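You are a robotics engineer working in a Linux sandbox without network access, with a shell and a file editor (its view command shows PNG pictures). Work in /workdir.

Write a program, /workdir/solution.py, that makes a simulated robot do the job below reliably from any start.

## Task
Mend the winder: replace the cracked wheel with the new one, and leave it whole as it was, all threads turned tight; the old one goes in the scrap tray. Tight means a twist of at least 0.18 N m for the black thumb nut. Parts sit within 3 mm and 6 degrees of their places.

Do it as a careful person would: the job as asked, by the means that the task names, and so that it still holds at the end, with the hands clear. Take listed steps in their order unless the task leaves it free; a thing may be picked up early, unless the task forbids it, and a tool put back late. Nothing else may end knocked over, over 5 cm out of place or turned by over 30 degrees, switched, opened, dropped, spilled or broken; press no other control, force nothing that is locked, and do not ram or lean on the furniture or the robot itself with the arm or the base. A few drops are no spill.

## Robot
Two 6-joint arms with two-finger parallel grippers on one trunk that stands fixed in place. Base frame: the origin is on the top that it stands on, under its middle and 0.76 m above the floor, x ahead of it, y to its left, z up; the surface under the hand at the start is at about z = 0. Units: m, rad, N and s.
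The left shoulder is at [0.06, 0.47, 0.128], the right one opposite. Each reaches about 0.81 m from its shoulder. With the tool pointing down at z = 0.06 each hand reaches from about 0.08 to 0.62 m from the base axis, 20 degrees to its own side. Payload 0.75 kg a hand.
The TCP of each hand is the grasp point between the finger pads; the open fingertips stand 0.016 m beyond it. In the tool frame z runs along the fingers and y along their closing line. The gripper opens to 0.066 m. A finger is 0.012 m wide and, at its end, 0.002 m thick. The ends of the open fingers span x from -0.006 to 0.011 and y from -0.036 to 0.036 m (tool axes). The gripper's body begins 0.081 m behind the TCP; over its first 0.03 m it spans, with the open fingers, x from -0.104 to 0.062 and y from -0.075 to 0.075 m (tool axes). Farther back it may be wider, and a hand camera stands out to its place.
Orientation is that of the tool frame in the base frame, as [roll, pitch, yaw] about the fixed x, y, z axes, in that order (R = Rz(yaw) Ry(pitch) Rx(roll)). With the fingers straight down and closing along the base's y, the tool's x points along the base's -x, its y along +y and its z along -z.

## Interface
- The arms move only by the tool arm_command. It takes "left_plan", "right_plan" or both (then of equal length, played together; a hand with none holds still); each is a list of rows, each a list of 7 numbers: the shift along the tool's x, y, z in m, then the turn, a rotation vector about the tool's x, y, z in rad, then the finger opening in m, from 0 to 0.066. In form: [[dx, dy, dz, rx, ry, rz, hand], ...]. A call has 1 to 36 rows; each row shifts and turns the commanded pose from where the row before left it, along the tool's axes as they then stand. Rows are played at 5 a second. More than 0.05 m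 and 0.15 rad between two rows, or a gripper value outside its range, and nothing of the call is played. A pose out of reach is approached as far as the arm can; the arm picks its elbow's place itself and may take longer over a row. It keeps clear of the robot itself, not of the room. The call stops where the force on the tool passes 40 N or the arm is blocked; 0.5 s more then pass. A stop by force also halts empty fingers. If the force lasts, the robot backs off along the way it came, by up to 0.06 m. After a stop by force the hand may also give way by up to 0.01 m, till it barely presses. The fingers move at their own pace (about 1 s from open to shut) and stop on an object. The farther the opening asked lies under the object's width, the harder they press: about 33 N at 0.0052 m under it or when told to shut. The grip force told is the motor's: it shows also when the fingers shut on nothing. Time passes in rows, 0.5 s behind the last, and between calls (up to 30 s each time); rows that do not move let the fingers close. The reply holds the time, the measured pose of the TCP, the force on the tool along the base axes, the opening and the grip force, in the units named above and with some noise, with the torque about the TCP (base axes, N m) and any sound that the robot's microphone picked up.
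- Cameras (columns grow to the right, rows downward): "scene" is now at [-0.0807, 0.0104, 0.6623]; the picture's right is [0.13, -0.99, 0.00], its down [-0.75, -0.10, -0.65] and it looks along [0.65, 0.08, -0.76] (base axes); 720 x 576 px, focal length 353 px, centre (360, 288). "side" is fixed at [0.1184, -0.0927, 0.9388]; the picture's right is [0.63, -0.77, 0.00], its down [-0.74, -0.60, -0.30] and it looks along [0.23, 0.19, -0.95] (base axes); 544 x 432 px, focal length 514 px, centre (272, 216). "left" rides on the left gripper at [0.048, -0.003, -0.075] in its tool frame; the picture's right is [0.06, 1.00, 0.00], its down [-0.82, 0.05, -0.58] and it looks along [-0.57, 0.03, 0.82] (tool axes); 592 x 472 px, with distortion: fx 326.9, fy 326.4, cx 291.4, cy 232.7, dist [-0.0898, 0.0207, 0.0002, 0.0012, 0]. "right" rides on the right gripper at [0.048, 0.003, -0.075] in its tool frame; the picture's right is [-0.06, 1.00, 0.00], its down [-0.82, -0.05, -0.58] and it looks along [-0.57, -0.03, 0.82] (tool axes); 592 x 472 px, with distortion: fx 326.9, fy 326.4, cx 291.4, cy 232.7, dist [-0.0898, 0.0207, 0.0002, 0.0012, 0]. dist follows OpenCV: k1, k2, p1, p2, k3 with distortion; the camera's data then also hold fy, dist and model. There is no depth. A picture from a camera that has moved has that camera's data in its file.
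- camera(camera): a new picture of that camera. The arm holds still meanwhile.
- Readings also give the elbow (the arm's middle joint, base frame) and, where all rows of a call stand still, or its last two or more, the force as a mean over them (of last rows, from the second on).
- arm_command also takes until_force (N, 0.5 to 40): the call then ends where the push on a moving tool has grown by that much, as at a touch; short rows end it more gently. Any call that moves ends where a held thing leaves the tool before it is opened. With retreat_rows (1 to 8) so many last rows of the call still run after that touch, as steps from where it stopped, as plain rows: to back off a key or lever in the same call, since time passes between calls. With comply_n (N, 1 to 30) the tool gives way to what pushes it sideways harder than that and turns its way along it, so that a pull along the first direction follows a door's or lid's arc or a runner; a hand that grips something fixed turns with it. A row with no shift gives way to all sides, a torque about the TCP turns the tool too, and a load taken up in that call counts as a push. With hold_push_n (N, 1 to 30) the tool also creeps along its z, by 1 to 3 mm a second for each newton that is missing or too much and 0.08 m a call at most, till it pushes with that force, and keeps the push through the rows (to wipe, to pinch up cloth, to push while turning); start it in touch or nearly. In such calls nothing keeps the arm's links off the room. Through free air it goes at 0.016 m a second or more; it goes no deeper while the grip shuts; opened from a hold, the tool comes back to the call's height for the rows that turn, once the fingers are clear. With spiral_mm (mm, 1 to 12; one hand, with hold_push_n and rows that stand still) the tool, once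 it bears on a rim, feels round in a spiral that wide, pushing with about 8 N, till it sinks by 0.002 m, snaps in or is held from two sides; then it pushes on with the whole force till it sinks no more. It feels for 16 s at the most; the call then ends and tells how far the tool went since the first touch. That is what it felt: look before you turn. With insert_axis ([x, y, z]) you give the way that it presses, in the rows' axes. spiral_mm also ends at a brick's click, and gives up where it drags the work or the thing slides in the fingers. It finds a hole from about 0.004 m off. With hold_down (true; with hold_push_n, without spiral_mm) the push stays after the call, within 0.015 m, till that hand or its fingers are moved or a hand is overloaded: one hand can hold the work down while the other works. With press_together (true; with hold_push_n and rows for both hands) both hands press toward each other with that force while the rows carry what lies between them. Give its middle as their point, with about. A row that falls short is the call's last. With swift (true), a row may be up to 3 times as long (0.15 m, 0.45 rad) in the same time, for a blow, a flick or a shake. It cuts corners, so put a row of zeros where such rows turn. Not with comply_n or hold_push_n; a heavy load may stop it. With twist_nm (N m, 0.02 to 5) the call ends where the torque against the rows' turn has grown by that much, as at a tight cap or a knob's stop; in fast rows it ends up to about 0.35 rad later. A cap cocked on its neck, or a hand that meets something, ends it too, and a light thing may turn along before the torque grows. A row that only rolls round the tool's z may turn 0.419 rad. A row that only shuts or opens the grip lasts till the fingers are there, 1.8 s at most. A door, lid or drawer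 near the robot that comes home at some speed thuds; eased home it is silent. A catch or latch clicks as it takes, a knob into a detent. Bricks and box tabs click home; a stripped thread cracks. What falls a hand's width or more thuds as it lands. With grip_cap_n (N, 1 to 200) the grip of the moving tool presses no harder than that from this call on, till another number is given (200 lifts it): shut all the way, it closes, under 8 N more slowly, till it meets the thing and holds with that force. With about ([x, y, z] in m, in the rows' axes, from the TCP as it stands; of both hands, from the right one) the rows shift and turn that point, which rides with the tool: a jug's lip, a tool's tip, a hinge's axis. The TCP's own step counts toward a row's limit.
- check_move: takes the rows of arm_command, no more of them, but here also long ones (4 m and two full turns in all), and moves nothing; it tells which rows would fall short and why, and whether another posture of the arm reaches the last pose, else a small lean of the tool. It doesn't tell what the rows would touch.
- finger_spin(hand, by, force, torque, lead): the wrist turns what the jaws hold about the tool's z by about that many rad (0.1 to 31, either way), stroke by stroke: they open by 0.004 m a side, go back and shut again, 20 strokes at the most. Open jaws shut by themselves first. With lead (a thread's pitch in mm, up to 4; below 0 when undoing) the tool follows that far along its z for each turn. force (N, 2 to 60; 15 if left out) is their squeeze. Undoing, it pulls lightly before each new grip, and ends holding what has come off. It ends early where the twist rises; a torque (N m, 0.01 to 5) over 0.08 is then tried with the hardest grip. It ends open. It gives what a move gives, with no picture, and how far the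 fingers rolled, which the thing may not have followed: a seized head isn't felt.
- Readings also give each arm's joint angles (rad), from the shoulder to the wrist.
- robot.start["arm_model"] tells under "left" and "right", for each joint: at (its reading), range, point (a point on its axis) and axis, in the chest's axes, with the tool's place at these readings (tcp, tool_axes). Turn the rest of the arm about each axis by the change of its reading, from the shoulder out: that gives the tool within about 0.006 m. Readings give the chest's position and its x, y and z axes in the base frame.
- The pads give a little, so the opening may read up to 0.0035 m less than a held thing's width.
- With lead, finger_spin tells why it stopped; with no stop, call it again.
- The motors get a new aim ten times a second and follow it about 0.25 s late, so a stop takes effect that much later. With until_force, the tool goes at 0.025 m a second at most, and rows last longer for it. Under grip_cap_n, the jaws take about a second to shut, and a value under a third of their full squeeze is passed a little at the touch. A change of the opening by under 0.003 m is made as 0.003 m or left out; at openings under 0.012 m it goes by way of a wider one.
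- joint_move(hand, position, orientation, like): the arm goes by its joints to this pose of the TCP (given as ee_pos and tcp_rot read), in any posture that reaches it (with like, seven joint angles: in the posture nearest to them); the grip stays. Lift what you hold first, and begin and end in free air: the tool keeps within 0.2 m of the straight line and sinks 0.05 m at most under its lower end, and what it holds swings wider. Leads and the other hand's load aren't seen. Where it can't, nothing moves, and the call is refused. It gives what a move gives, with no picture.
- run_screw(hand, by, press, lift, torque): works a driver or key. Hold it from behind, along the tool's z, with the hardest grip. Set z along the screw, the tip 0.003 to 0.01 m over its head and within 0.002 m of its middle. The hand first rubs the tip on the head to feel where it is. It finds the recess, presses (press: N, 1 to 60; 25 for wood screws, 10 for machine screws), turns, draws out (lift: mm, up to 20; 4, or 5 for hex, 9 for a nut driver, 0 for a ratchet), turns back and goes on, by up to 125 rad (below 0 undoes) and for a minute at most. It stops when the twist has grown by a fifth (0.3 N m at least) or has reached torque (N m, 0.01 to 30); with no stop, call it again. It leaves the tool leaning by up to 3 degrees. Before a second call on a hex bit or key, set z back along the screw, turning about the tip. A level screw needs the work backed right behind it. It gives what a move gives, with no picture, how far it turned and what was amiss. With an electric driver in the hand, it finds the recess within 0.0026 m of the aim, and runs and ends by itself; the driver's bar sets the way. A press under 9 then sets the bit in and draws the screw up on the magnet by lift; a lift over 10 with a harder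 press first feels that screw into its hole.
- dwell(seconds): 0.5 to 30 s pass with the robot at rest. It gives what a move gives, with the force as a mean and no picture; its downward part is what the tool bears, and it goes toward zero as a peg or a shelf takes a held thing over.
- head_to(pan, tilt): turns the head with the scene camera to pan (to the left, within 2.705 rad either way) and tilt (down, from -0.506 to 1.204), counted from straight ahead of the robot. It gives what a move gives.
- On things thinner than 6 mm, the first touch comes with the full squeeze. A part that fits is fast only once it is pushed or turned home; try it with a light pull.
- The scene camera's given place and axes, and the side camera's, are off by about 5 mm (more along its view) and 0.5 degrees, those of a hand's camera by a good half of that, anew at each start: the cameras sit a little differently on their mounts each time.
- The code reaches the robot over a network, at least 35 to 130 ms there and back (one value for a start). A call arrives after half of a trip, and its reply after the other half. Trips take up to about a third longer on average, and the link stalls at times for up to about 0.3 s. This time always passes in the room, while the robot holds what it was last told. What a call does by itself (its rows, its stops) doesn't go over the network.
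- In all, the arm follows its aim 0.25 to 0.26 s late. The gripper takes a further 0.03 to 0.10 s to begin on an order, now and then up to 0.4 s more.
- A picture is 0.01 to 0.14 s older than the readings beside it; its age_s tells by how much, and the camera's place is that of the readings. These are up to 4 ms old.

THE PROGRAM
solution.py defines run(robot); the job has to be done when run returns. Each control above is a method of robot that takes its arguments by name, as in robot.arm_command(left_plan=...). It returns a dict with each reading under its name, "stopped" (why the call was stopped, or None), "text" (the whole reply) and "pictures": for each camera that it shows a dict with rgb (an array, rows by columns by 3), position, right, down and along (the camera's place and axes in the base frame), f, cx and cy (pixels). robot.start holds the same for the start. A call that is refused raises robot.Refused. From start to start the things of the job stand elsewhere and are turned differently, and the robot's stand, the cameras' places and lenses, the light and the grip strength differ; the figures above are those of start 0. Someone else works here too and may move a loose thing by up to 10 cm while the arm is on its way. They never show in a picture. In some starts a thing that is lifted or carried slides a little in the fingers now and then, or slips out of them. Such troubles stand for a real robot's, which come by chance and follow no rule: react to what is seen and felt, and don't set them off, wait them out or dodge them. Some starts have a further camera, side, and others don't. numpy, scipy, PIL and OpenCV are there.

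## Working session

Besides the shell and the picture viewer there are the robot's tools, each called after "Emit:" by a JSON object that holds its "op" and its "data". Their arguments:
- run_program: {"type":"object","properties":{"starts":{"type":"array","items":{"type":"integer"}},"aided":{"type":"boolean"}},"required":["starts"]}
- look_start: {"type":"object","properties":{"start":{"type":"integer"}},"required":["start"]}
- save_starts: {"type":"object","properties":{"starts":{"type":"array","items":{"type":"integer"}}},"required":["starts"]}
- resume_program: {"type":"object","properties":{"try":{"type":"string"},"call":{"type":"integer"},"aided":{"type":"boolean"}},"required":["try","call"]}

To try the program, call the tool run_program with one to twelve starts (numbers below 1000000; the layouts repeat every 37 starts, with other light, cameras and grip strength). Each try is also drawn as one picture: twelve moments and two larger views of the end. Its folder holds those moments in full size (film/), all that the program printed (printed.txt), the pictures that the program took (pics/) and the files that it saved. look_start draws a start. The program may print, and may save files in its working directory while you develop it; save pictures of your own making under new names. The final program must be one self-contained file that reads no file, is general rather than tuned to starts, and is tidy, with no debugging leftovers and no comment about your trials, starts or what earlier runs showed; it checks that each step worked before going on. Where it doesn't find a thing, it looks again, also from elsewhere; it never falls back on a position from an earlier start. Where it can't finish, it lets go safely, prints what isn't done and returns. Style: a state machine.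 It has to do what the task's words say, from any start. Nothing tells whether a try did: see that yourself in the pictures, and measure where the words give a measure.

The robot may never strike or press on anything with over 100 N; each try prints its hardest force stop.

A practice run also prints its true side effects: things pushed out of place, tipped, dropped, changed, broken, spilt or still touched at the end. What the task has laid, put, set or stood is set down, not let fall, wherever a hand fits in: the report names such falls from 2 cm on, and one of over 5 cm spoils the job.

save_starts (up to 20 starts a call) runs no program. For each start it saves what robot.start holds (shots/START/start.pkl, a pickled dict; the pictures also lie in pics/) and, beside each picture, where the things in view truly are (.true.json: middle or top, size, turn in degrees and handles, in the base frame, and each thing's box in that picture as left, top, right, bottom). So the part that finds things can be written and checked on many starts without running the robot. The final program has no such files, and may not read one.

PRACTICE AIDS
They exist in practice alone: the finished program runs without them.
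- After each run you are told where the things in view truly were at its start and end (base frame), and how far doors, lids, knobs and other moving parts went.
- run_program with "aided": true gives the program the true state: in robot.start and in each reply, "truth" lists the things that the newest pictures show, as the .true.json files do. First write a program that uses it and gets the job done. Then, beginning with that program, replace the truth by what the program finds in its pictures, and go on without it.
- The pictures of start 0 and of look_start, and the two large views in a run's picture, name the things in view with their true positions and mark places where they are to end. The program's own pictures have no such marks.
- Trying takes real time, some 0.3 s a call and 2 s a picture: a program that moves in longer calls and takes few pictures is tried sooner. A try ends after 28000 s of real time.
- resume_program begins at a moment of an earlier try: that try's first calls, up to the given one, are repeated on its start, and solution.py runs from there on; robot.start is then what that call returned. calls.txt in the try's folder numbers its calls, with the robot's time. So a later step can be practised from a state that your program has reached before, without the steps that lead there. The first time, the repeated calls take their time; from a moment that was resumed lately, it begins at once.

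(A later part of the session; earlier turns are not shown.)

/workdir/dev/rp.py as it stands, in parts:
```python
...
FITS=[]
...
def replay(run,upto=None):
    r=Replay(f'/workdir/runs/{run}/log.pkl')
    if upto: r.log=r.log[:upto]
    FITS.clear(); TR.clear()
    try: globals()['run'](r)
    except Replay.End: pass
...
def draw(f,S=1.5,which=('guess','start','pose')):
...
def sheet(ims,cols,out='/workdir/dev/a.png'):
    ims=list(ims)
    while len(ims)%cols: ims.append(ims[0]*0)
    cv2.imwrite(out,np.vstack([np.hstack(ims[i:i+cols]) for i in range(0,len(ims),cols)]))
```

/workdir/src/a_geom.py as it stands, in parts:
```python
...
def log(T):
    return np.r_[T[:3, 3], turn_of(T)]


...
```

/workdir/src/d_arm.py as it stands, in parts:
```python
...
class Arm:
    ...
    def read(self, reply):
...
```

Emit:
{"op": "run_program", "data": {"starts": [24,25,26,27,28,29,30,31,32,33,34,35]}}

```text
start 24: the program ran to its end; ended at 904 s after 599 calls; force stops 0; side effects: none; picture: runs/020_start24/film.png
truly, at the start (base frame, m): crank wheel middle [0.265, 0.111, 0.047], turned -90.0 degrees; winder spindle middle [0.265, 0.017, 0.046], turned -90.0 degrees; teal bobbin middle [0.265, 0.017, 0.056], turned -90.0 degrees; teal cotton reel middle [0.265, -0.038, 0.046], turned -90.0 degrees; new wheel middle [0.245, -0.135, 0.022], turned -90.0 degrees; steel bridge middle [0.265, 0.05, 0.056], turned -90.0 degrees; black thumb nut middle [0.224, 0.05, 0.067], turned -90.0 degrees; black thumb nut middle [0.306, 0.05, 0.067], turned -90.0 degrees; cracked wheel middle [0.265, 0.05, 0.039], turned -90.0 degrees; scrap tray top [0.27, 0.245, 0.013], turned -90.0 degrees; scrap tray middle [0.27, 0.245, 0.02], turned -90.0 degrees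; bobbin winder middle [0.265, 0.05, 0.042], turned -90.0 degrees; beige work board middle [0.29, 0.05, 0.012], turned -90.0 degrees; leaflet middle [0.611, -0.056, 0.133], turned -87.0 degrees; crumpled tissue middle [0.568, 0.321, 0.008], its own corners [[0.56, 0.345, 0.0], [0.55, 0.309, 0.0], [0.576, 0.301, 0.0], [0.591, 0.337, 0.0]], 56% lying open; bottle cap middle [0.609, 0.405, 0.185], turned -78.0 degrees
truly, at the end (base frame, m): crank wheel middle [0.266, 0.109, 0.047], turned -90.0 degrees; winder spindle middle [0.266, 0.016, 0.046], turned -90.0 degrees; teal bobbin middle [0.266, 0.016, 0.056], turned -90.0 degrees; teal cotton reel middle [0.265, -0.039, 0.046], turned -90.0 degrees; new wheel middle [0.266, 0.048, 0.039], turned 67.0 degrees; steel bridge middle [0.265, 0.049, 0.056], turned -91.0 degrees; black thumb nut middle [0.225, 0.049, 0.067], turned 50.0 degrees; black thumb nut middle [0.307, 0.048, 0.067], turned -150.0 degrees; cracked wheel middle [0.267, 0.248, 0.026], turned 0.0 degrees; scrap tray top [0.271, 0.245, 0.013], turned -90.0 degrees; wrist strap middle [0.226, -0.38, 0.002]; charging cable plug middle [0.275, -0.398, 0.003], turned -54.0 degrees; scrap tray middle [0.271, 0.245, 0.02], turned -90.0 degrees; power bank middle [0.311, -0.465, 0.012], turned -101.0 degrees; sewing thread middle [0.214, -0.167, 0.0]; charging cable middle [0.415, -0.459, 0.014]
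The far nut is tight, at about 0.28 N m.
The near nut is tight, at about 0.31 N m.
The winder is mended and the cracked wheel lies in the scrap tray.

start 25: the program ran to its end; ended at 889 s after 582 calls; force stops 0; side effects: none; picture: runs/020_start25/film.png
truly, at the start (base frame, m): crank wheel middle [0.315, 0.061, 0.047], turned -90.0 degrees; winder spindle middle [0.315, -0.033, 0.046], turned -90.0 degrees; teal bobbin middle [0.315, -0.033, 0.056], turned -90.0 degrees; teal cotton reel middle [0.315, -0.088, 0.046], turned -90.0 degrees; new wheel middle [0.295, -0.185, 0.022], turned -90.0 degrees; steel bridge middle [0.315, 0.0, 0.056], turned -90.0 degrees; black thumb nut middle [0.274, 0.0, 0.067], turned -90.0 degrees; black thumb nut middle [0.356, 0.0, 0.067], turned -90.0 degrees; cracked wheel middle [0.315, 0.0, 0.039], turned -90.0 degrees; scrap tray top [0.32, 0.195, 0.013], turned -90.0 degrees; scrap tray middle [0.32, 0.195, 0.02], turned -90.0 degrees; bobbin winder middle [0.315, 0.0, 0.042], turned -90.0 degrees; beige work board middle [0.34, 0.0, 0.012], turned -90.0 degrees; bottle cap middle [0.659, 0.355, 0.185], turned -78.0 degrees; crumpled tissue middle [0.618, 0.271, 0.008], its own corners [[0.61, 0.295, 0.0], [0.6, 0.259, 0.0], [0.626, 0.251, 0.0], [0.641, 0.287, 0.0]], 56% lying open; leaflet middle [0.635, -0.117, 0.133], turned -87.0 degrees
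truly, at the end (base frame, m): crank wheel middle [0.315, 0.061, 0.047], turned -90.0 degrees; winder spindle middle [0.315, -0.032, 0.046], turned -90.0 degrees; teal bobbin middle [0.315, -0.032, 0.056], turned -90.0 degrees; teal cotton reel middle [0.314, -0.087, 0.046], turned -90.0 degrees; new wheel middle [0.315, 0.001, 0.039], turned 67.0 degrees; steel bridge middle [0.315, 0.001, 0.056], turned -90.0 degrees; black thumb nut middle [0.274, 0.001, 0.067], turned -14.0 degrees; black thumb nut middle [0.356, 0.0, 0.067], turned 145.0 degrees; cracked wheel middle [0.312, 0.2, 0.026], turned 0.0 degrees; scrap tray top [0.32, 0.195, 0.013], turned -90.0 degrees; wrist strap middle [0.276, -0.43, 0.002]; charging cable plug middle [0.325, -0.448, 0.003], turned -54.0 degrees; scrap tray middle [0.32, 0.195, 0.02], turned -90.0 degrees; power bank middle [0.361, -0.515, 0.012], turned -101.0 degrees; handwritten list middle [0.394, 0.477, 0.0], its own corners [[0.267, 0.491, 0.0], [0.338, 0.362, 0.0], [0.522, 0.462, 0.0], [0.451, 0.592, 0.0]], 100% lying open; charging cable middle [0.465, -0.509, 0.014]
The far nut is tight, at about 0.28 N m.
The near nut is tight, at about 0.29 N m.
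The winder is mended and the cracked wheel lies in the scrap tray.

start 26: the program ran to its end; ended at 500 s after 242 calls; force stops 0; side effects: bw worn is still touched; picture: runs/020_start26/film.png
truly, at the start (base frame, m): crank wheel middle [0.315, 0.061, 0.047], turned -90.0 degrees; winder spindle middle [0.315, -0.033, 0.046], turned -90.0 degrees; teal bobbin middle [0.315, -0.033, 0.056], turned -90.0 degrees; teal cotton reel middle [0.315, -0.088, 0.046], turned -90.0 degrees; new wheel middle [0.295, -0.185, 0.022], turned -90.0 degrees; steel bridge middle [0.315, 0.0, 0.056], turned -90.0 degrees; black thumb nut middle [0.274, 0.0, 0.067], turned -90.0 degrees; black thumb nut middle [0.356, 0.0, 0.067], turned -90.0 degrees; cracked wheel middle [0.315, 0.0, 0.039], turned -90.0 degrees; scrap tray top [0.32, 0.195, 0.013], turned -90.0 degrees; bobbin winder middle [0.315, 0.0, 0.042], turned -90.0 degrees; beige work board middle [0.34, 0.0, 0.012], turned -90.0 degrees; scrap tray middle [0.32, 0.195, 0.02], turned -90.0 degrees; leaflet middle [0.603, -0.136, 0.133], turned -90.0 degrees; wrist strap middle [0.276, -0.43, 0.002]; bottle cap middle [0.659, 0.355, 0.185], turned -78.0 degrees
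truly, at the end (base frame, m): crank wheel middle [0.314, 0.081, 0.047], turned -98.0 degrees; winder spindle middle [0.301, -0.012, 0.046], turned -98.0 degrees; teal bobbin middle [0.301, -0.012, 0.056], turned -98.0 degrees; teal cotton reel middle [0.294, -0.066, 0.046], turned -98.0 degrees; new wheel middle [0.295, -0.185, 0.022], turned -90.0 degrees; steel bridge middle [0.23, 0.072, 0.013], turned 172.0 degrees; black thumb nut middle [0.237, 0.156, 0.016], turned 163.0 degrees; black thumb nut middle [0.403, 0.126, 0.016], turned -99.0 degrees; cracked wheel middle [0.306, 0.021, 0.039], turned -100.0 degrees; scrap tray top [0.32, 0.195, 0.013], turned -90.0 degrees; bobbin winder middle [0.306, 0.021, 0.042], turned -98.0 degrees; beige work board middle [0.34, 0.0, 0.012], turned -90.0 degrees; scrap tray middle [0.32, 0.195, 0.02], turned -90.0 degrees; wrist strap middle [0.276, -0.43, 0.002]; charging cable plug middle [0.325, -0.448, 0.003], turned -54.0 degrees; power bank middle [0.361, -0.515, 0.012], turned -101.0 degrees
Setback in undo_nuts: the left arm was stopped: stopped in row 10 (left hand): the held thing left the tool; the commanded pose is now the measured one.
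Setback in scrap_wheel: the fingers do not get down round the cracked wheel.
Setback in scrap_wheel: the fingers do not get down round the cracked wheel.
Setback in scrap_wheel: the fingers do not get down round the cracked wheel.
Giving up.

start 27: the program ran to its end; ended at 957 s after 607 calls; force stops 0; side effects: none; picture: runs/020_start27/film.png
truly, at the start (base frame, m): crank wheel middle [0.315, 0.061, 0.047], turned -90.0 degrees; winder spindle middle [0.315, -0.033, 0.046], turned -90.0 degrees; teal bobbin middle [0.315, -0.033, 0.056], turned -90.0 degrees; teal cotton reel middle [0.315, -0.088, 0.046], turned -90.0 degrees; new wheel middle [0.295, -0.185, 0.022], turned -90.0 degrees; steel bridge middle [0.315, 0.0, 0.056], turned -90.0 degrees; black thumb nut middle [0.274, 0.0, 0.067], turned -90.0 degrees; black thumb nut middle [0.356, 0.0, 0.067], turned -90.0 degrees; cracked wheel middle [0.315, 0.0, 0.039], turned -90.0 degrees; scrap tray top [0.32, 0.195, 0.013], turned -90.0 degrees; scrap tray middle [0.32, 0.195, 0.02], turned -90.0 degrees; bobbin winder middle [0.315, 0.0, 0.042], turned -90.0 degrees; beige work board middle [0.34, 0.0, 0.012], turned -90.0 degrees; sewing thread middle [0.263, -0.217, 0.0]; leaflet middle [0.672, -0.076, 0.133], turned -88.0 degrees; crumpled tissue middle [0.618, 0.271, 0.008], its own corners [[0.61, 0.295, 0.0], [0.6, 0.259, 0.0], [0.626, 0.251, 0.0], [0.641, 0.287, 0.0]], 56% lying open
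truly, at the end (base frame, m): crank wheel middle [0.315, 0.06, 0.047], turned -90.0 degrees; winder spindle middle [0.315, -0.034, 0.046], turned -90.0 degrees; teal bobbin middle [0.315, -0.034, 0.056], turned -90.0 degrees; teal cotton reel middle [0.315, -0.089, 0.046], turned -90.0 degrees; new wheel middle [0.315, -0.001, 0.039], turned 67.0 degrees; steel bridge middle [0.316, 0.0, 0.056], turned -90.0 degrees; black thumb nut middle [0.274, -0.001, 0.067], turned 7.0 degrees; black thumb nut middle [0.356, -0.001, 0.067], turned -147.0 degrees; cracked wheel middle [0.314, 0.197, 0.026], turned 1.0 degrees; scrap tray top [0.32, 0.195, 0.013], turned -90.0 degrees; wrist strap middle [0.276, -0.43, 0.002]; charging cable plug middle [0.325, -0.448, 0.003], turned -54.0 degrees; sewing thread middle [0.263, -0.217, 0.0]; scrap tray middle [0.32, 0.195, 0.02], turned -90.0 degrees; power bank middle [0.361, -0.515, 0.012], turned -101.0 degrees; handwritten list middle [0.394, 0.477, 0.0], its own corners [[0.267, 0.491, 0.0], [0.338, 0.362, 0.0], [0.522, 0.462, 0.0], [0.451, 0.592, 0.0]], 100% lying open
truly, parts that move: blue door tag turns from -35 (shut) to 35 (open) degrees: -0 at the start, -0 to -0 on the way, -0 at the end
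The far nut is tight, at about 0.32 N m.
The near nut is tight, at about 0.25 N m.
The winder is mended and the cracked wheel lies in the scrap tray.

start 28: the program ran to its end; ended at 523 s after 258 calls; force stops 0; side effects: none; picture: runs/020_start28/film.png
truly, at the start (base frame, m): crank wheel middle [0.315, 0.061, 0.047], turned -90.0 degrees; winder spindle middle [0.315, -0.033, 0.046], turned -90.0 degrees; teal bobbin middle [0.315, -0.033, 0.056], turned -90.0 degrees; teal cotton reel middle [0.315, -0.088, 0.046], turned -90.0 degrees; new wheel middle [0.295, -0.185, 0.022], turned -90.0 degrees; steel bridge middle [0.315, 0.0, 0.056], turned -90.0 degrees; black thumb nut middle [0.274, 0.0, 0.067], turned -90.0 degrees; black thumb nut middle [0.356, 0.0, 0.067], turned -90.0 degrees; cracked wheel middle [0.315, 0.0, 0.039], turned -90.0 degrees; scrap tray top [0.32, 0.195, 0.013], turned -90.0 degrees; scrap tray middle [0.32, 0.195, 0.02], turned -90.0 degrees; bobbin winder middle [0.315, 0.0, 0.042], turned -90.0 degrees; beige work board middle [0.34, 0.0, 0.012], turned -90.0 degrees; leaflet middle [0.628, -0.028, 0.133], turned -93.0 degrees; wrist strap middle [0.276, -0.43, 0.002]; crumpled tissue middle [0.618, 0.271, 0.008], its own corners [[0.61, 0.295, 0.0], [0.6, 0.259, 0.0], [0.626, 0.251, 0.0], [0.641, 0.287, 0.0]], 56% lying open
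truly, at the end (base frame, m): crank wheel middle [0.314, 0.062, 0.047], turned -90.0 degrees; winder spindle middle [0.314, -0.032, 0.046], turned -90.0 degrees; teal bobbin middle [0.314, -0.032, 0.056], turned -90.0 degrees; teal cotton reel middle [0.314, -0.087, 0.046], turned -90.0 degrees; new wheel middle [0.314, 0.001, 0.039], turned 68.0 degrees; steel bridge middle [0.314, 0.002, 0.056], turned -90.0 degrees; black thumb nut middle [0.23, 0.129, 0.016], turned -17.0 degrees; black thumb nut middle [0.44, 0.168, 0.016], turned -37.0 degrees; cracked wheel middle [0.312, 0.196, 0.026], turned 0.0 degrees; scrap tray top [0.32, 0.195, 0.013], turned -90.0 degrees; bobbin winder middle [0.314, 0.001, 0.042], turned -90.0 degrees; beige work board middle [0.34, 0.0, 0.012], turned -90.0 degrees; scrap tray middle [0.32, 0.195, 0.02], turned -90.0 degrees; handwritten list middle [0.394, 0.477, 0.0], its own corners [[0.267, 0.491, 0.0], [0.338, 0.362, 0.0], [0.522, 0.462, 0.0], [0.451, 0.592, 0.0]], 100% lying open; leaflet middle [0.628, -0.028, 0.133], turned -93.0 degrees; crumpled tissue middle [0.618, 0.271, 0.008], its own corners [[0.61, 0.295, 0.0], [0.6, 0.259, 0.0], [0.626, 0.251, 0.0], [0.641, 0.287, 0.0]], 56% lying open
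truly, parts that move: blue door tag turns from -35 (shut) to 35 (open) degrees: -0 at the start, -0 to -0 on the way, -0 at the end
Setback in screw_nuts: the far nut is not where it was.
Setback in screw_nuts: a pose is out of reach.
Setback in screw_nuts: a pose is out of reach.
Setback in screw_nuts: a pose is out of reach.
Giving up.

start 29: the program ran to its end; ended at 896 s after 589 calls; force stops 0; side effects: none; picture: runs/020_start29/film.png
truly, at the start (base frame, m): crank wheel middle [0.315, 0.061, 0.047], turned -90.0 degrees; winder spindle middle [0.315, -0.033, 0.046], turned -90.0 degrees; teal bobbin middle [0.315, -0.033, 0.056], turned -90.0 degrees; teal cotton reel middle [0.315, -0.088, 0.046], turned -90.0 degrees; new wheel middle [0.295, -0.185, 0.022], turned -90.0 degrees; steel bridge middle [0.315, 0.0, 0.056], turned -90.0 degrees; black thumb nut middle [0.274, 0.0, 0.067], turned -90.0 degrees; black thumb nut middle [0.356, 0.0, 0.067], turned -90.0 degrees; cracked wheel middle [0.315, 0.0, 0.039], turned -90.0 degrees; scrap tray top [0.32, 0.195, 0.013], turned -90.0 degrees; scrap tray middle [0.32, 0.195, 0.02], turned -90.0 degrees; bobbin winder middle [0.315, 0.0, 0.042], turned -90.0 degrees; beige work board middle [0.34, 0.0, 0.012], turned -90.0 degrees; leaflet middle [0.615, -0.111, 0.133], turned -99.0 degrees; bottle cap middle [0.659, 0.355, 0.185], turned -78.0 degrees; crumpled tissue middle [0.618, 0.271, 0.008], its own corners [[0.61, 0.295, 0.0], [0.6, 0.259, 0.0], [0.626, 0.251, 0.0], [0.641, 0.287, 0.0]], 56% lying open
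truly, at the end (base frame, m): crank wheel middle [0.315, 0.061, 0.047], turned -90.0 degrees; winder spindle middle [0.315, -0.032, 0.046], turned -90.0 degrees; teal bobbin middle [0.315, -0.032, 0.056], turned -90.0 degrees; teal cotton reel middle [0.315, -0.087, 0.046], turned -90.0 degrees; new wheel middle [0.315, 0.0, 0.039], turned 67.0 degrees; steel bridge middle [0.315, 0.001, 0.056], turned -90.0 degrees; black thumb nut middle [0.274, 0.001, 0.067], turned 55.0 degrees; black thumb nut middle [0.356, 0.0, 0.067], turned 167.0 degrees; cracked wheel middle [0.312, 0.198, 0.026], turned 2.0 degrees; scrap tray top [0.32, 0.195, 0.013], turned -90.0 degrees; wrist strap middle [0.276, -0.43, 0.002]; charging cable plug middle [0.325, -0.448, 0.003], turned -54.0 degrees; scrap tray middle [0.32, 0.195, 0.02], turned -90.0 degrees; power bank middle [0.361, -0.515, 0.012], turned -101.0 degrees; handwritten list middle [0.394, 0.477, 0.0], its own corners [[0.267, 0.491, 0.0], [0.338, 0.362, 0.0], [0.522, 0.462, 0.0], [0.451, 0.592, 0.0]], 100% lying open; charging cable middle [0.465, -0.509, 0.014]
truly, parts that move: blue door tag turns from -35 (shut) to 35 (open) degrees: -0 at the start, -0 to -0 on the way, -0 at the end
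The far nut is tight, at about 0.32 N m.
The near nut is tight, at about 0.38 N m.
The winder is mended and the cracked wheel lies in the scrap tray.

start 30: the program ran to its end; ended at 916 s after 588 calls; force stops 0; side effects: none; picture: runs/020_start30/film.png
truly, at the start (base frame, m): crank wheel middle [0.315, 0.061, 0.047], turned -90.0 degrees; winder spindle middle [0.315, -0.033, 0.046], turned -90.0 degrees; teal bobbin middle [0.315, -0.033, 0.056], turned -90.0 degrees; teal cotton reel middle [0.315, -0.088, 0.046], turned -90.0 degrees; new wheel middle [0.295, -0.185, 0.022], turned -90.0 degrees; steel bridge middle [0.315, 0.0, 0.056], turned -90.0 degrees; black thumb nut middle [0.274, 0.0, 0.067], turned -90.0 degrees; black thumb nut middle [0.356, 0.0, 0.067], turned -90.0 degrees; cracked wheel middle [0.315, 0.0, 0.039], turned -90.0 degrees; scrap tray top [0.32, 0.195, 0.013], turned -90.0 degrees; scrap tray middle [0.32, 0.195, 0.02], turned -90.0 degrees; bobbin winder middle [0.315, 0.0, 0.042], turned -90.0 degrees; beige work board middle [0.34, 0.0, 0.012], turned -90.0 degrees; sewing thread middle [0.263, -0.217, 0.0]; leaflet middle [0.614, -0.043, 0.133], turned -85.0 degrees; crumpled tissue middle [0.618, 0.271, 0.008], its own corners [[0.61, 0.295, 0.0], [0.6, 0.259, 0.0], [0.625, 0.251, 0.0], [0.641, 0.287, 0.0]], 56% lying open
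truly, at the end (base frame, m): crank wheel middle [0.315, 0.06, 0.047], turned -90.0 degrees; winder spindle middle [0.315, -0.033, 0.046], turned -90.0 degrees; teal bobbin middle [0.315, -0.033, 0.056], turned -90.0 degrees; teal cotton reel middle [0.315, -0.088, 0.046], turned -90.0 degrees; new wheel middle [0.315, -0.001, 0.039], turned 68.0 degrees; steel bridge middle [0.316, 0.0, 0.056], turned -90.0 degrees; black thumb nut middle [0.274, 0.0, 0.067], turned 37.0 degrees; black thumb nut middle [0.356, 0.0, 0.067], turned -156.0 degrees; cracked wheel middle [0.313, 0.196, 0.026], turned 0.0 degrees; scrap tray top [0.32, 0.195, 0.013], turned -90.0 degrees; wrist strap middle [0.276, -0.43, 0.002]; charging cable plug middle [0.325, -0.448, 0.003], turned -54.0 degrees; sewing thread middle [0.263, -0.217, 0.0]; scrap tray middle [0.32, 0.195, 0.02], turned -90.0 degrees; power bank middle [0.361, -0.515, 0.012], turned -101.0 degrees; handwritten list middle [0.394, 0.477, 0.0], its own corners [[0.267, 0.492, 0.0], [0.338, 0.362, 0.0], [0.522, 0.463, 0.0], [0.451, 0.592, 0.0]], 100% lying open
truly, parts that move: blue door tag turns from -35 (shut) to 35 (open) degrees: -0 at the start, -0 to -0 on the way, -0 at the end
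The far nut is tight, at about 0.29 N m.
The near nut is tight, at about 0.27 N m.
The winder is mended and the cracked wheel lies in the scrap tray.

start 31: the program ran to its end; ended at 901 s after 584 calls; force stops 0; side effects: none; picture: runs/020_start31/film.png
truly, at the start (base frame, m): crank wheel middle [0.315, 0.061, 0.047], turned -90.0 degrees; winder spindle middle [0.315, -0.033, 0.046], turned -90.0 degrees; teal bobbin middle [0.315, -0.033, 0.056], turned -90.0 degrees; teal cotton reel middle [0.315, -0.088, 0.046], turned -90.0 degrees; new wheel middle [0.295, -0.185, 0.022], turned -90.0 degrees; steel bridge middle [0.315, 0.0, 0.056], turned -90.0 degrees; black thumb nut middle [0.274, 0.0, 0.067], turned -90.0 degrees; black thumb nut middle [0.356, 0.0, 0.067], turned -90.0 degrees; cracked wheel middle [0.315, 0.0, 0.039], turned -90.0 degrees; scrap tray top [0.32, 0.195, 0.013], turned -90.0 degrees; scrap tray middle [0.32, 0.195, 0.02], turned -90.0 degrees; bobbin winder middle [0.315, 0.0, 0.042], turned -90.0 degrees; beige work board middle [0.34, 0.0, 0.012], turned -90.0 degrees; leaflet middle [0.632, -0.074, 0.133], turned -100.0 degrees; wrist strap middle [0.276, -0.43, 0.002]; crumpled tissue middle [0.618, 0.271, 0.008], its own corners [[0.61, 0.295, 0.0], [0.6, 0.259, 0.0], [0.626, 0.251, 0.0], [0.641, 0.287, 0.0]], 56% lying open
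truly, at the end (base frame, m): crank wheel middle [0.315, 0.061, 0.047], turned -90.0 degrees; winder spindle middle [0.315, -0.032, 0.046], turned -90.0 degrees; teal bobbin middle [0.315, -0.032, 0.056], turned -90.0 degrees; teal cotton reel middle [0.315, -0.088, 0.046], turned -90.0 degrees; new wheel middle [0.315, 0.0, 0.039], turned 67.0 degrees; steel bridge middle [0.315, 0.0, 0.056], turned -90.0 degrees; black thumb nut middle [0.274, 0.0, 0.067], turned -14.0 degrees; black thumb nut middle [0.356, 0.0, 0.067], turned -107.0 degrees; cracked wheel middle [0.315, 0.193, 0.026], turned 1.0 degrees; scrap tray top [0.32, 0.195, 0.013], turned -90.0 degrees; wrist strap middle [0.276, -0.43, 0.002]; charging cable plug middle [0.325, -0.448, 0.003], turned -54.0 degrees; scrap tray middle [0.32, 0.195, 0.02], turned -90.0 degrees; power bank middle [0.361, -0.515, 0.012], turned -101.0 degrees; handwritten list middle [0.394, 0.477, 0.0], its own corners [[0.267, 0.491, 0.0], [0.338, 0.362, 0.0], [0.522, 0.462, 0.0], [0.451, 0.592, 0.0]], 100% lying open; charging cable middle [0.465, -0.509, 0.014]
truly, parts that move: blue door tag turns from -35 (shut) to 35 (open) degrees: -0 at the start, -0 to -0 on the way, -0 at the end
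The far nut is tight, at about 0.35 N m.
The near nut is tight, at about 0.32 N m.
The winder is mended and the cracked wheel lies in the scrap tray.

start 32: the program ran to its end; ended at 681 s after 337 calls; force stops 0; side effects: bw base is still touched; picture: runs/020_start32/film.png
truly, at the start (base frame, m): crank wheel middle [0.315, 0.061, 0.047], turned -90.0 degrees; winder spindle middle [0.315, -0.033, 0.046], turned -90.0 degrees; teal bobbin middle [0.315, -0.033, 0.056], turned -90.0 degrees; teal cotton reel middle [0.315, -0.088, 0.046], turned -90.0 degrees; new wheel middle [0.295, -0.185, 0.022], turned -90.0 degrees; steel bridge middle [0.315, 0.0, 0.056], turned -90.0 degrees; black thumb nut middle [0.274, 0.0, 0.067], turned -90.0 degrees; black thumb nut middle [0.356, 0.0, 0.067], turned -90.0 degrees; cracked wheel middle [0.315, 0.0, 0.039], turned -90.0 degrees; scrap tray top [0.32, 0.195, 0.013], turned -90.0 degrees; scrap tray middle [0.32, 0.195, 0.02], turned -90.0 degrees; bobbin winder middle [0.315, 0.0, 0.042], turned -90.0 degrees; beige work board middle [0.34, 0.0, 0.012], turned -90.0 degrees; sewing thread middle [0.263, -0.217, 0.0]; bottle cap middle [0.659, 0.355, 0.185], turned -78.0 degrees; crumpled tissue middle [0.618, 0.271, 0.008], its own corners [[0.61, 0.295, 0.0], [0.6, 0.259, 0.0], [0.626, 0.251, 0.0], [0.641, 0.287, 0.0]], 56% lying open
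truly, at the end (base frame, m): crank wheel middle [0.315, 0.062, 0.047], turned -90.0 degrees; winder spindle middle [0.315, -0.032, 0.046], turned -90.0 degrees; teal bobbin middle [0.315, -0.032, 0.056], turned -90.0 degrees; teal cotton reel middle [0.315, -0.087, 0.046], turned -90.0 degrees; new wheel middle [0.315, 0.001, 0.039], turned 67.0 degrees; steel bridge middle [0.315, 0.001, 0.056], turned -90.0 degrees; black thumb nut middle [0.397, 0.121, 0.016], turned -63.0 degrees; black thumb nut middle [0.4, -0.026, 0.021], turned 17.0 degrees; cracked wheel middle [0.316, 0.196, 0.026], turned 1.0 degrees; scrap tray top [0.32, 0.195, 0.013], turned -90.0 degrees; bobbin winder middle [0.315, 0.001, 0.042], turned -90.0 degrees; beige work board middle [0.34, 0.0, 0.012], turned -90.0 degrees; scrap tray middle [0.32, 0.195, 0.02], turned -90.0 degrees; wrist strap middle [0.276, -0.43, 0.002]; charging cable plug middle [0.325, -0.448, 0.003], turned -54.0 degrees; sewing thread middle [0.263, -0.217, 0.0]
truly, parts that move: blue door tag turns from -35 (shut) to 35 (open) degrees: -0 at the start, -0 to -0 on the way, -0 at the end
Setback in screw_nuts: the fingers did not close on the far nut.
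Setback in screw_nuts: the fingers did not close on the far nut.
Setback in screw_nuts: the fingers did not close on the far nut.
Setback in screw_nuts: the fingers did not close on the far nut.
Giving up.

start 33: the program ran to its end; ended at 278 s after 138 calls; force stops 0; side effects: bw base was pushed out of place; picture: runs/020_start33/film.png
truly, at the start (base frame, m): crank wheel middle [0.315, 0.061, 0.047], turned -90.0 degrees; winder spindle middle [0.315, -0.033, 0.046], turned -90.0 degrees; teal bobbin middle [0.315, -0.033, 0.056], turned -90.0 degrees; teal cotton reel middle [0.315, -0.088, 0.046], turned -90.0 degrees; new wheel middle [0.295, -0.185, 0.022], turned -90.0 degrees; steel bridge middle [0.315, 0.0, 0.056], turned -90.0 degrees; black thumb nut middle [0.274, 0.0, 0.067], turned -90.0 degrees; black thumb nut middle [0.356, 0.0, 0.067], turned -90.0 degrees; cracked wheel middle [0.315, 0.0, 0.039], turned -90.0 degrees; scrap tray top [0.32, 0.195, 0.013], turned -90.0 degrees; scrap tray middle [0.32, 0.195, 0.02], turned -90.0 degrees; bobbin winder middle [0.315, 0.0, 0.042], turned -90.0 degrees; beige work board middle [0.34, 0.0, 0.012], turned -90.0 degrees; leaflet middle [0.627, -0.073, 0.133], turned -88.0 degrees; wrist strap middle [0.276, -0.43, 0.002]; crumpled tissue middle [0.618, 0.271, 0.008], its own corners [[0.61, 0.295, 0.0], [0.6, 0.259, 0.0], [0.626, 0.251, 0.0], [0.641, 0.287, 0.0]], 56% lying open
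truly, at the end (base frame, m): crank wheel middle [0.33, 0.103, 0.047], turned -78.0 degrees; winder spindle middle [0.348, 0.011, 0.046], turned -69.0 degrees; teal bobbin middle [0.347, 0.012, 0.056], turned -1.0 degrees; teal cotton reel middle [0.359, -0.042, 0.046], turned -78.0 degrees; new wheel middle [0.3, -0.188, 0.022], turned -90.0 degrees; steel bridge middle [0.342, 0.043, 0.056], turned -80.0 degrees; black thumb nut middle [0.302, 0.036, 0.067], turned -79.0 degrees; black thumb nut middle [0.382, 0.051, 0.069], turned 25.0 degrees; cracked wheel middle [0.342, 0.044, 0.039], turned -79.0 degrees; scrap tray top [0.317, 0.208, 0.013], turned -87.0 degrees; bobbin winder middle [0.342, 0.043, 0.042], turned -79.0 degrees; beige work board middle [0.346, -0.004, 0.012], turned -90.0 degrees; scrap tray middle [0.317, 0.208, 0.02], turned -87.0 degrees; wrist strap middle [0.276, -0.43, 0.002]; charging cable plug middle [0.325, -0.448, 0.003], turned -54.0 degrees; leaflet middle [0.627, -0.073, 0.133], turned -88.0 degrees
Setback in undo_nuts: the fingers did not close on the far nut.
Setback in undo_nuts: the fingers did not close on the far nut.
Setback in undo_nuts: the fingers did not close on the far nut.
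Setback in undo_nuts: the left arm was stopped: stopped in row 11 (left hand): the held thing left the tool; the commanded pose is now the measured one.
Giving up.

start 34: the program ran to its end; ended at 890 s after 593 calls; force stops 0; side effects: none; picture: runs/020_start34/film.png
truly, at the start (base frame, m): crank wheel middle [0.265, 0.111, 0.047], turned -90.0 degrees; winder spindle middle [0.265, 0.017, 0.046], turned -90.0 degrees; teal bobbin middle [0.265, 0.017, 0.056], turned -90.0 degrees; teal cotton reel middle [0.265, -0.038, 0.046], turned -90.0 degrees; new wheel middle [0.245, -0.135, 0.022], turned -90.0 degrees; steel bridge middle [0.265, 0.05, 0.056], turned -90.0 degrees; black thumb nut middle [0.224, 0.05, 0.067], turned -90.0 degrees; black thumb nut middle [0.306, 0.05, 0.067], turned -90.0 degrees; cracked wheel middle [0.265, 0.05, 0.039], turned -90.0 degrees; scrap tray top [0.27, 0.245, 0.013], turned -90.0 degrees; scrap tray middle [0.27, 0.245, 0.02], turned -90.0 degrees; bobbin winder middle [0.265, 0.05, 0.042], turned -90.0 degrees; beige work board middle [0.29, 0.05, 0.012], turned -90.0 degrees; leaflet middle [0.581, -0.004, 0.133], turned -93.0 degrees; crumpled tissue middle [0.568, 0.321, 0.008], its own corners [[0.56, 0.345, 0.0], [0.55, 0.309, 0.0], [0.576, 0.301, 0.0], [0.591, 0.337, 0.0]], 56% lying open; bottle cap middle [0.609, 0.405, 0.185], turned -78.0 degrees
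truly, at the end (base frame, m): crank wheel middle [0.265, 0.11, 0.047], turned -90.0 degrees; winder spindle middle [0.265, 0.017, 0.046], turned -90.0 degrees; teal bobbin middle [0.265, 0.017, 0.056], turned -90.0 degrees; teal cotton reel middle [0.265, -0.038, 0.046], turned -90.0 degrees; new wheel middle [0.265, 0.049, 0.039], turned 67.0 degrees; steel bridge middle [0.265, 0.05, 0.056], turned -90.0 degrees; black thumb nut middle [0.224, 0.05, 0.067], turned 70.0 degrees; black thumb nut middle [0.306, 0.05, 0.067], turned -134.0 degrees; cracked wheel middle [0.268, 0.248, 0.026], turned 1.0 degrees; scrap tray top [0.27, 0.245, 0.013], turned -90.0 degrees; wrist strap middle [0.226, -0.38, 0.002]; charging cable plug middle [0.275, -0.398, 0.003], turned -54.0 degrees; power bank middle [0.311, -0.465, 0.012], turned -101.0 degrees; scrap tray middle [0.27, 0.245, 0.02], turned -90.0 degrees; charging cable middle [0.415, -0.459, 0.014]; handwritten list middle [0.344, 0.527, 0.0], its own corners [[0.217, 0.541, 0.0], [0.288, 0.412, 0.0], [0.472, 0.512, 0.0], [0.401, 0.642, 0.0]], 100% lying open
The far nut is tight, at about 0.27 N m.
The near nut is tight, at about 0.30 N m.
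The winder is mended and the cracked wheel lies in the scrap tray.

start 35: the program ran to its end; ended at 914 s after 597 calls; force stops 0; side effects: none; picture: runs/020_start35/film.png
truly, at the start (base frame, m): crank wheel middle [0.315, 0.061, 0.047], turned -90.0 degrees; winder spindle middle [0.315, -0.033, 0.046], turned -90.0 degrees; teal bobbin middle [0.315, -0.033, 0.056], turned -90.0 degrees; teal cotton reel middle [0.315, -0.088, 0.046], turned -90.0 degrees; new wheel middle [0.295, -0.185, 0.022], turned -90.0 degrees; steel bridge middle [0.315, 0.0, 0.056], turned -90.0 degrees; black thumb nut middle [0.274, 0.0, 0.067], turned -90.0 degrees; black thumb nut middle [0.356, 0.0, 0.067], turned -90.0 degrees; cracked wheel middle [0.315, 0.0, 0.039], turned -90.0 degrees; scrap tray top [0.32, 0.195, 0.013], turned -90.0 degrees; scrap tray middle [0.32, 0.195, 0.02], turned -90.0 degrees; bobbin winder middle [0.315, 0.0, 0.042], turned -90.0 degrees; beige work board middle [0.34, 0.0, 0.012], turned -90.0 degrees; leaflet middle [0.647, -0.105, 0.133], turned -90.0 degrees; wrist strap middle [0.276, -0.43, 0.002]; charging cable plug middle [0.325, -0.448, 0.003], turned -54.0 degrees
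truly, at the end (base frame, m): crank wheel middle [0.315, 0.062, 0.047], turned -90.0 degrees; winder spindle middle [0.315, -0.032, 0.046], turned -90.0 degrees; teal bobbin middle [0.315, -0.032, 0.056], turned -90.0 degrees; teal cotton reel middle [0.315, -0.087, 0.046], turned -90.0 degrees; new wheel middle [0.315, 0.001, 0.039], turned 67.0 degrees; steel bridge middle [0.314, 0.002, 0.056], turned -90.0 degrees; black thumb nut middle [0.274, 0.001, 0.067], turned 38.0 degrees; black thumb nut middle [0.356, 0.001, 0.067], turned -180.0 degrees; cracked wheel middle [0.314, 0.196, 0.026], turned 0.0 degrees; scrap tray top [0.32, 0.195, 0.013], turned -90.0 degrees; wrist strap middle [0.276, -0.43, 0.002]; charging cable plug middle [0.325, -0.448, 0.003], turned -54.0 degrees; scrap tray middle [0.32, 0.195, 0.02], turned -90.0 degrees; power bank middle [0.361, -0.515, 0.012], turned -101.0 degrees; handwritten list middle [0.394, 0.477, 0.0], its own corners [[0.267, 0.491, 0.0], [0.338, 0.362, 0.0], [0.522, 0.462, 0.0], [0.451, 0.592, 0.0]], 100% lying open; charging cable middle [0.465, -0.509, 0.014]
truly, parts that move: blue door tag turns from -35 (shut) to 35 (open) degrees: -0 at the start, -0 to -0 on the way, -0 at the end
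The far nut is tight, at about 0.33 N m.
The near nut is tight, at about 0.33 N m.
The winder is mended and the cracked wheel lies in the scrap tray.
```

```bash
cd /workdir; sed -n 6,60p runs/020_start33/trace.txt | cut -c1-175
```

```text
   3     8 candidates: scrap tray ['[  2. 194.   9.]/-0.00']
   3     8 ===== undo_nuts
   3     8 calibrate left
   5    17  look 0.82/69 0.98/320 0.98/320 0.42/148 0.98/320 jump [  0.  -10.3   8.2] tip [-11.9  10.8 154.4] yaw -0.02 tilt 4.6 gap 66.0
   7    22  look 0.82/69 0.88/269 0.41/122 0.41/122 0.41/122 jump [-1.8  3.9 -0.7] tip [ -8.    9.5 123.6] yaw -1.48 tilt 1.3 gap 66.0
   9    26  look 0.67/56 0.94/347 0.94/347 0.94/347 0.94/347 jump [-0.3 -2.2 -0.2] tip [ -1.   -2.8 110.4] yaw 0.00 tilt 0.0 gap 66.0
   9    26 unscrew left far nut
   9    26  approach left far nut
  11    28   look 0.95/339 jump [-0.4 -0.3 -0.4] tip [38.1 -0.6 88.2] yaw 0.00 tilt 0.5 gap 36.0
  15    33   look 0.94/283 jump [-0.4  0.2 -0.2] tip [39.7 -0.  78.5] yaw -0.00 tilt 0.3 gap 36.0
  22    46   line_up: 7 calls miss [-0.3 -1. ] h 12.7
  23    46   look 0.93/279 jump [-0.4  0.2 -0.1] tip [41.7  0.1 77.1] yaw -0.00 tilt 1.5 gap 36.0
  24    48   sink: to 64.5 at [40.8  1.  68.1]
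  25    50   sink: to 62.3 at [40.7  1.8 61. ]
  26    52   sink: to 64.4 at [40.8  1.2 62.3]
  37    74  line_up: 9 calls miss [-0.2  0.8] h 3.9
  38    76  sink: to 66.0 at [41.4 -1.  70. ]
  39    77  sink: to 63.6 at [41.6 -1.1 69.9]
  40    79  sink: to 61.3 at [41.8 -1.  69.9]
  41    81  TROUBLE in close the fingers did not close on the far nut
  41    81 ===== recover
  42    82 ===== survey
  42    82 rest left
  44    92 rest right
  46    94 overview: 0.96/163 [340.7  28.3   2.8]/0.18
  46    94 ===== undo_nuts
  46    94 calibrate left
  48   101  look 0.64/54 0.89/322 0.36/115 0.89/323 0.89/322 jump [ -7.  -12.5   2.3] tip [ -4.2   1.7 146.4] yaw -0.16 tilt 1.8 gap 66.0
  50   106  look 0.75/63 0.64/197 0.64/197 0.64/197 0.64/197 0.92/283 0.44/133 0.38/120 0.28/88 jump [-0.2  5.6  0.8] tip [  3.1   9.3 115.1] yaw -1.65 tilt 1.2 gap 66.0
  52   110  look 0.45/38 0.84/293 0.84/293 0.84/293 0.84/293 jump [-0.4 -4.2 -0.6] tip [  3.4  -2.7 104.5] yaw -0.16 tilt 0.9 gap 66.0
  52   110 unscrew left far nut
  52   110  approach left far nut
  54   113   look 0.82/251 jump [ 0.2 -0.8 -0. ] tip [43.4  1.4 86.7] yaw -0.00 tilt 0.3 gap 36.0
  56   114   look 0.82/245 jump [-0.2  0.  -0.1] tip [42.6  0.4 81.5] yaw 0.00 tilt 0.1 gap 36.0
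  58   118   line_up: 2 calls miss [-0.8 -0. ] h 13.5
  59   118   look 0.84/257 jump [-0.  -0.1  0. ] tip [42.4 -1.4 78. ] yaw -0.00 tilt 1.6 gap 36.0
  60   120   sink: to 64.5 at [42.1  0.9 65. ]
  74   149  line_up: 12 calls miss [ 0.8 -0.5] h 0.3
  75   151  TROUBLE in close the fingers did not close on the far nut
  75   151 ===== recover
  76   152 ===== survey
  76   152 rest left
  78   162 rest right
  80   164 overview: 0.92/158 [334.8  46.7   2.3]/0.21
  80   164 ===== undo_nuts
  80   164 calibrate left
  82   171  look 0.80/67 0.89/299 0.89/299 0.89/299 0.89/299 jump [-2.6 -9.3  1.4] tip [ -6.6 -11.1 147.9] yaw -0.24 tilt 0.9 gap 66.0
  84   176  look 0.77/65 0.75/225 0.75/225 0.75/225 0.75/225 jump [-0.   4.   0.3] tip [  1.2   4.  118.1] yaw -1.71 tilt 0.7 gap 66.0
  86   180  look 0.50/42 0.86/292 0.86/292 0.86/292 0.86/292 jump [-0.5 -2.  -0.3] tip [ -1.2  -2.8 106. ] yaw -0.22 tilt 0.3 gap 66.0
  86   180 unscrew left far nut
  86   180  approach left far nut
  88   182   look 0.81/251 jump [ 0.5  0.2 -0.1] tip [43.1  0.3 86.2] yaw 0.00 tilt 0.2 gap 36.0
  92   186   look 0.80/253 jump [-0.4 -0.   0. ] tip [38.9  0.6 80.5] yaw -0.01 tilt 0.2 gap 36.0
  95   192   line_up: 3 calls miss [ 0.4 -0.5] h 12.9
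  96   192   look 0.80/249 jump [-0.1  0.  -0. ] tip [41.1 -0.9 77.4] yaw 0.00 tilt 1.6 gap 36.0
```

```bash
cd /workdir; grep -n -B22 -A6 "TROUBLE" runs/020_start26/trace.txt | head -75 | cut -c1-175
```

```text
36-  73   155  line_up: 2 calls miss [-0.4 -0.1] h 2.1
37-  74   156  close: tip [45.8  4.8 71.6] yaw 2.50 tilt 0.6 gap 24.8 roll 2.79 M -0.02
38-  75   160  carry_off left far nut
39-  77   162   look 0.83/53 0.83/52 0.35/57 0.99/162 0.99/162 0.99/162 0.99/162 jump [-5.2 -4.3 -0.1] tip [40.5 -0.1 96.9] yaw 1.77 tilt 1.2 gap 24.7 held [-0.9  0.1  3.2] [-
40-  77   162 free_place: [ 88. 118.   9.]/-0.00
41-  78   166 set_down far nut [ 88. 118.   9.]/0.79
42-  80   169  look 0.98/64 0.97/62 0.00/0 jump [0. 0. 0.] tip [ 89.  117.5  29.5] yaw 0.79 tilt 1.2 gap 24.7 held [-1.2  0.2  3.5] [-0.7 -0.5 -0. ]
43-  81   171  sink: to 9.0 at [ 85.5 119.1   7.6]
44-  81   171  let_go far nut
45-  85   176  look 0.00/0 jump [0. 0. 0.] tip [ 84.  119.2  42.4] yaw 0.79 tilt 2.0 gap 35.7
46-  85   176  sight: far nut True 0.94/76 [ 84.4 119.2   8. ]/0.79 from [ 85.5 119.1   7.6]/0.79
47-  85   176 unscrew left near nut
48-  85   176  approach left near nut
49-  89   188   look 0.87/301 jump [-0.3 -0.1  0.4] tip [-40.9  -0.1  85.8] yaw 3.13 tilt 0.5 gap 35.7
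50-  91   189   look 0.86/287 jump [-0.2  0.1 -0. ] tip [-39.4   0.8  82.9] yaw 3.14 tilt 0.3 gap 35.7
51-  93   193   line_up: 2 calls miss [-0.6 -0.6] h 13.6
52-  94   193   look 0.85/283 jump [-0.1  0.1  0.1] tip [-39.9  -0.7  78.2] yaw 3.14 tilt 1.4 gap 35.7
53-  95   195   sink: to 64.5 at [-39.8   0.9  64.1]
54- 100   204  line_up: 3 calls miss [-0.4 -1.1] h -1.7
55- 101   205  twist: 0.25 roll 2.79 tip [-48.1   4.8  63.7] yaw 2.36 tilt 1.8 gap 27.9
56- 101   205  close: tip [-48.1   4.8  63.7] yaw 2.36 tilt 1.8 gap 27.9 roll 2.79 M 0.25
57- 102   208  !! arm_command stopped in row 10 (left hand): the held thing left the tool; the commanded pose is now the measured one ['stopped in row 10 (left hand): the held
58: 102   208  TROUBLE in unscrew the left arm was stopped: stopped in row 10 (left hand): the held thing left the tool; the commanded pose is now the measured one
59- 102   208 ===== recover
60- 103   209 ===== survey
61- 103   209 rest left
62- 105   216 rest right
63- 107   218 overview: 0.93/158 [303.9  23.2   5.2]/-0.15
64- 107   218 ===== undo_nuts
--
107- 181   385  line_up: 2 calls miss [ 0.4 -0.8] h 13.4
108- 182   385  look 0.82/245 jump [-0.   0.   0.1] tip [ 2.7 -0.6 66.9] yaw -0.00 tilt 1.6 gap 27.9
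109- 183   388  sink: to 53.5 at [ 1.9  0.7 54.4]
110- 184   389 close: tip [ 1.9  0.7 54.4] yaw 0.00 tilt 0.4 gap 19.2 roll -0.94 M -0.00
111- 184   389 carry_off left bridge
112- 186   392  look 0.74/201 0.76/207 0.88/302 jump [ 0.2 -0.4  0.1] tip [ 1.9  0.3 86.5] yaw 0.00 tilt 0.1 gap 19.2 held [-0.1 -0.  -0.1] [-0.2  1.1 -0. ]
113- 186   392 free_place: [-82.  40.   9.]/-1.57
114- 187   396 set_down bridge [-82.  40.   9.]/-1.57
115- 189   399  look 0.58/158 0.75/204 0.54/71 0.68/92 0.68/92 0.68/92 0.47/63 jump [0. 0. 0.] tip [-81.5  37.4  23. ] yaw -1.58 tilt 1.2 gap 19.2 held [-0.9  0.3  3.4] [-0.2 
116- 190   402  sink: to 9.0 at [-81.8  40.3   8.4]
117- 190   402  let_go bridge
118- 194   406  look 0.60/93 0.64/101 0.64/101 0.40/62 0.64/101 jump [-0.3 -0.3  0.2] tip [-81.6  39.8  42.7] yaw -1.58 tilt 0.4 gap 28.2
119- 194   406  sight: bridge True 0.72/187 [-82.1  40.4   7.5]/-1.59 from [-81.8  40.3   8.4]/-1.59
120- 194   406 ===== scrap_wheel
121- 194   406 approach left cracked wheel
122- 197   412  look 0.92/245 jump [-0.3 -0.4  0.2] tip [ 0.1 -2.9 87.4] yaw -1.57 tilt 0.2 gap 28.2
123- 199   414  look 0.93/262 jump [-0.5  0.1 -0. ] tip [-0.3 -2.4 57.4] yaw -1.57 tilt 0.1 gap 28.2
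124- 200   415  line_up: 1 calls miss [0.3 0.4] h 12.4
125- 201   415  look 0.92/258 jump [-0.1  0.2 -0.1] tip [ 0.8 -3.8 51.7] yaw -1.57 tilt 1.4 gap 28.2
126- 202   418  sink: to 39.5 at [-0.3 -3.3 43.3]
127- 203   419  sink: to 37.2 at [-0.3 -3.1 43.3]
128- 204   421  sink: to 34.9 at [ 0.1 -3.7 43.2]
129: 204   421  TROUBLE in approach the fingers do not get down round the cracked wheel
130- 204   421 ===== recover
131- 204   421 ===== survey
132- 204   421 rest left
133- 206   429 rest right
134- 208   430 overview: 0.87/150 [304.1  23.1   5.2]/-0.15
135- 208   430 ===== scrap_wheel
136- 208   430 calibrate left
137- 210   438  look 0.39/33 0.85/306 0.85/306 0.85/306 0.85/306 jump [ -0.9 -10.    2.3] tip [ -4.  -11.3 149.1] yaw 0.13 tilt 1.1 gap 66.0
138- 212   442  look 0.49/41 0.90/275 0.90/275 0.90/275 0.90/275 jump [-0.6 -0.5  0.3] tip [ -3.6  -2.2 120.1] yaw -1.35 tilt 0.3 gap 66.0
139- 214   446  look 0.45/38 0.84/350 0.84/350 0.84/350 0.84/350 jump [-0.1  0.4 -0.4] tip [ -0.6  -0.5 103.4] yaw 0.15 tilt 0.6 gap 66.0
140- 214   446 approach left cracked wheel
141- 216   451  look 0.92/246 jump [-0.5 -0.4  0.4] tip [-1.9 -1.9 85.8] yaw -1.57 tilt 0.7 gap 28.1
142- 218   453  look 0.91/255 jump [-0.5  0.1  0.1] tip [-0.3 -3.2 54.1] yaw -1.58 tilt 0.3 gap 28.1
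143- 219   454  line_up: 1 calls miss [0.8 0.5] h 14.7
144- 220   454  look 0.91/250 jump [-0.5 -0.1  0.1] tip [ 0.1 -4.5 54.3] yaw -1.57 tilt 1.6 gap 28.1
145- 221   457  sink: to 39.5 at [-1.4 -2.9 43.4]
146- 222   459  sink: to 37.2 at [-1.6 -3.2 43.2]
147- 223   460  sink: to 34.9 at [-1.4 -3.2 43.2]
148: 223   460  TROUBLE in approach the fingers do not get down round the cracked wheel
149- 223   460 ===== recover
150- 223   460 ===== survey
151- 223   460 rest left
```

```bash
cd /workdir/dev; cat > t7.py <<'E'
exec(open('rp.py').read())
ims=[]
for run in ('020_start33','020_start26'):
    replay(run,10)
    fs=[f for f in FITS if f.call in (5,7,9)]
    for c in (5,7,9):
        f=[f for f in fs if f.call==c][0]
        print(run,c,f.share,log(inv(f.guess)@f.pose)*[1,1,1,57,57,57])
        im=draw(f,1.5,('guess',)); ims.append(im[270:708,40:850])
sheet([ims[i] for i in (0,3,1,4,2,5)],2)
E
python3 t7.py; for r in ../runs/0{19,20}_*; do echo -n "${r##*/}: "; grep -m3 -E "^ +[579] .* look" $r/trace.txt | awk '{printf "%s ", $4}'; echo; done | paste - - -
```

```text
019_start14: 0.98/82 0.94/79 0.99/83 	019_start15: 0.90/76 0.96/81 0.99/83 	019_start16: 0.99/83 0.90/76 0.99/83 
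019_start17: 0.82/69 0.92/77 0.80/67 	019_start18: 0.49/41 0.86/72 0.77/65 	019_start19: 0.92/77 0.93/78 0.85/71 
019_start20: 0.87/73 0.87/73 0.83/70 	019_start21: 0.86/72 0.92/77 0.83/70 	019_start23: 0.94/79 1.00/84 0.87/73 
019_start24: 0.96/81 0.99/83 1.00/84 	020_start24: 0.95/80 1.00/84 0.94/79 	020_start25: 0.92/77 0.86/72 0.85/71 
020_start26: 0.54/45 0.44/37 0.54/45 	020_start27: 0.79/66 0.93/78 0.83/70 	020_start28: 0.87/73 0.89/75 0.77/65 
020_start29: 0.90/76 0.86/72 0.82/69 	020_start30: 0.81/68 0.87/73 0.87/73 	020_start31: 0.99/83 0.93/78 0.99/83 
020_start32: 0.93/78 0.86/72 0.79/66 	020_start33: 0.82/69 0.82/69 0.67/56 	020_start34: 0.99/83 1.00/84 0.79/66 
020_start35: 0.80/67 0.86/72 0.82/69 		Traceback (most recent call last):
  File "/workdir/dev/t7.py", line 4, in <module>
    replay(run,10)
    ~~~~~~^^^^^^^^
  File "<string>", line 13, in replay
TypeError: 'str' object is not callable
```

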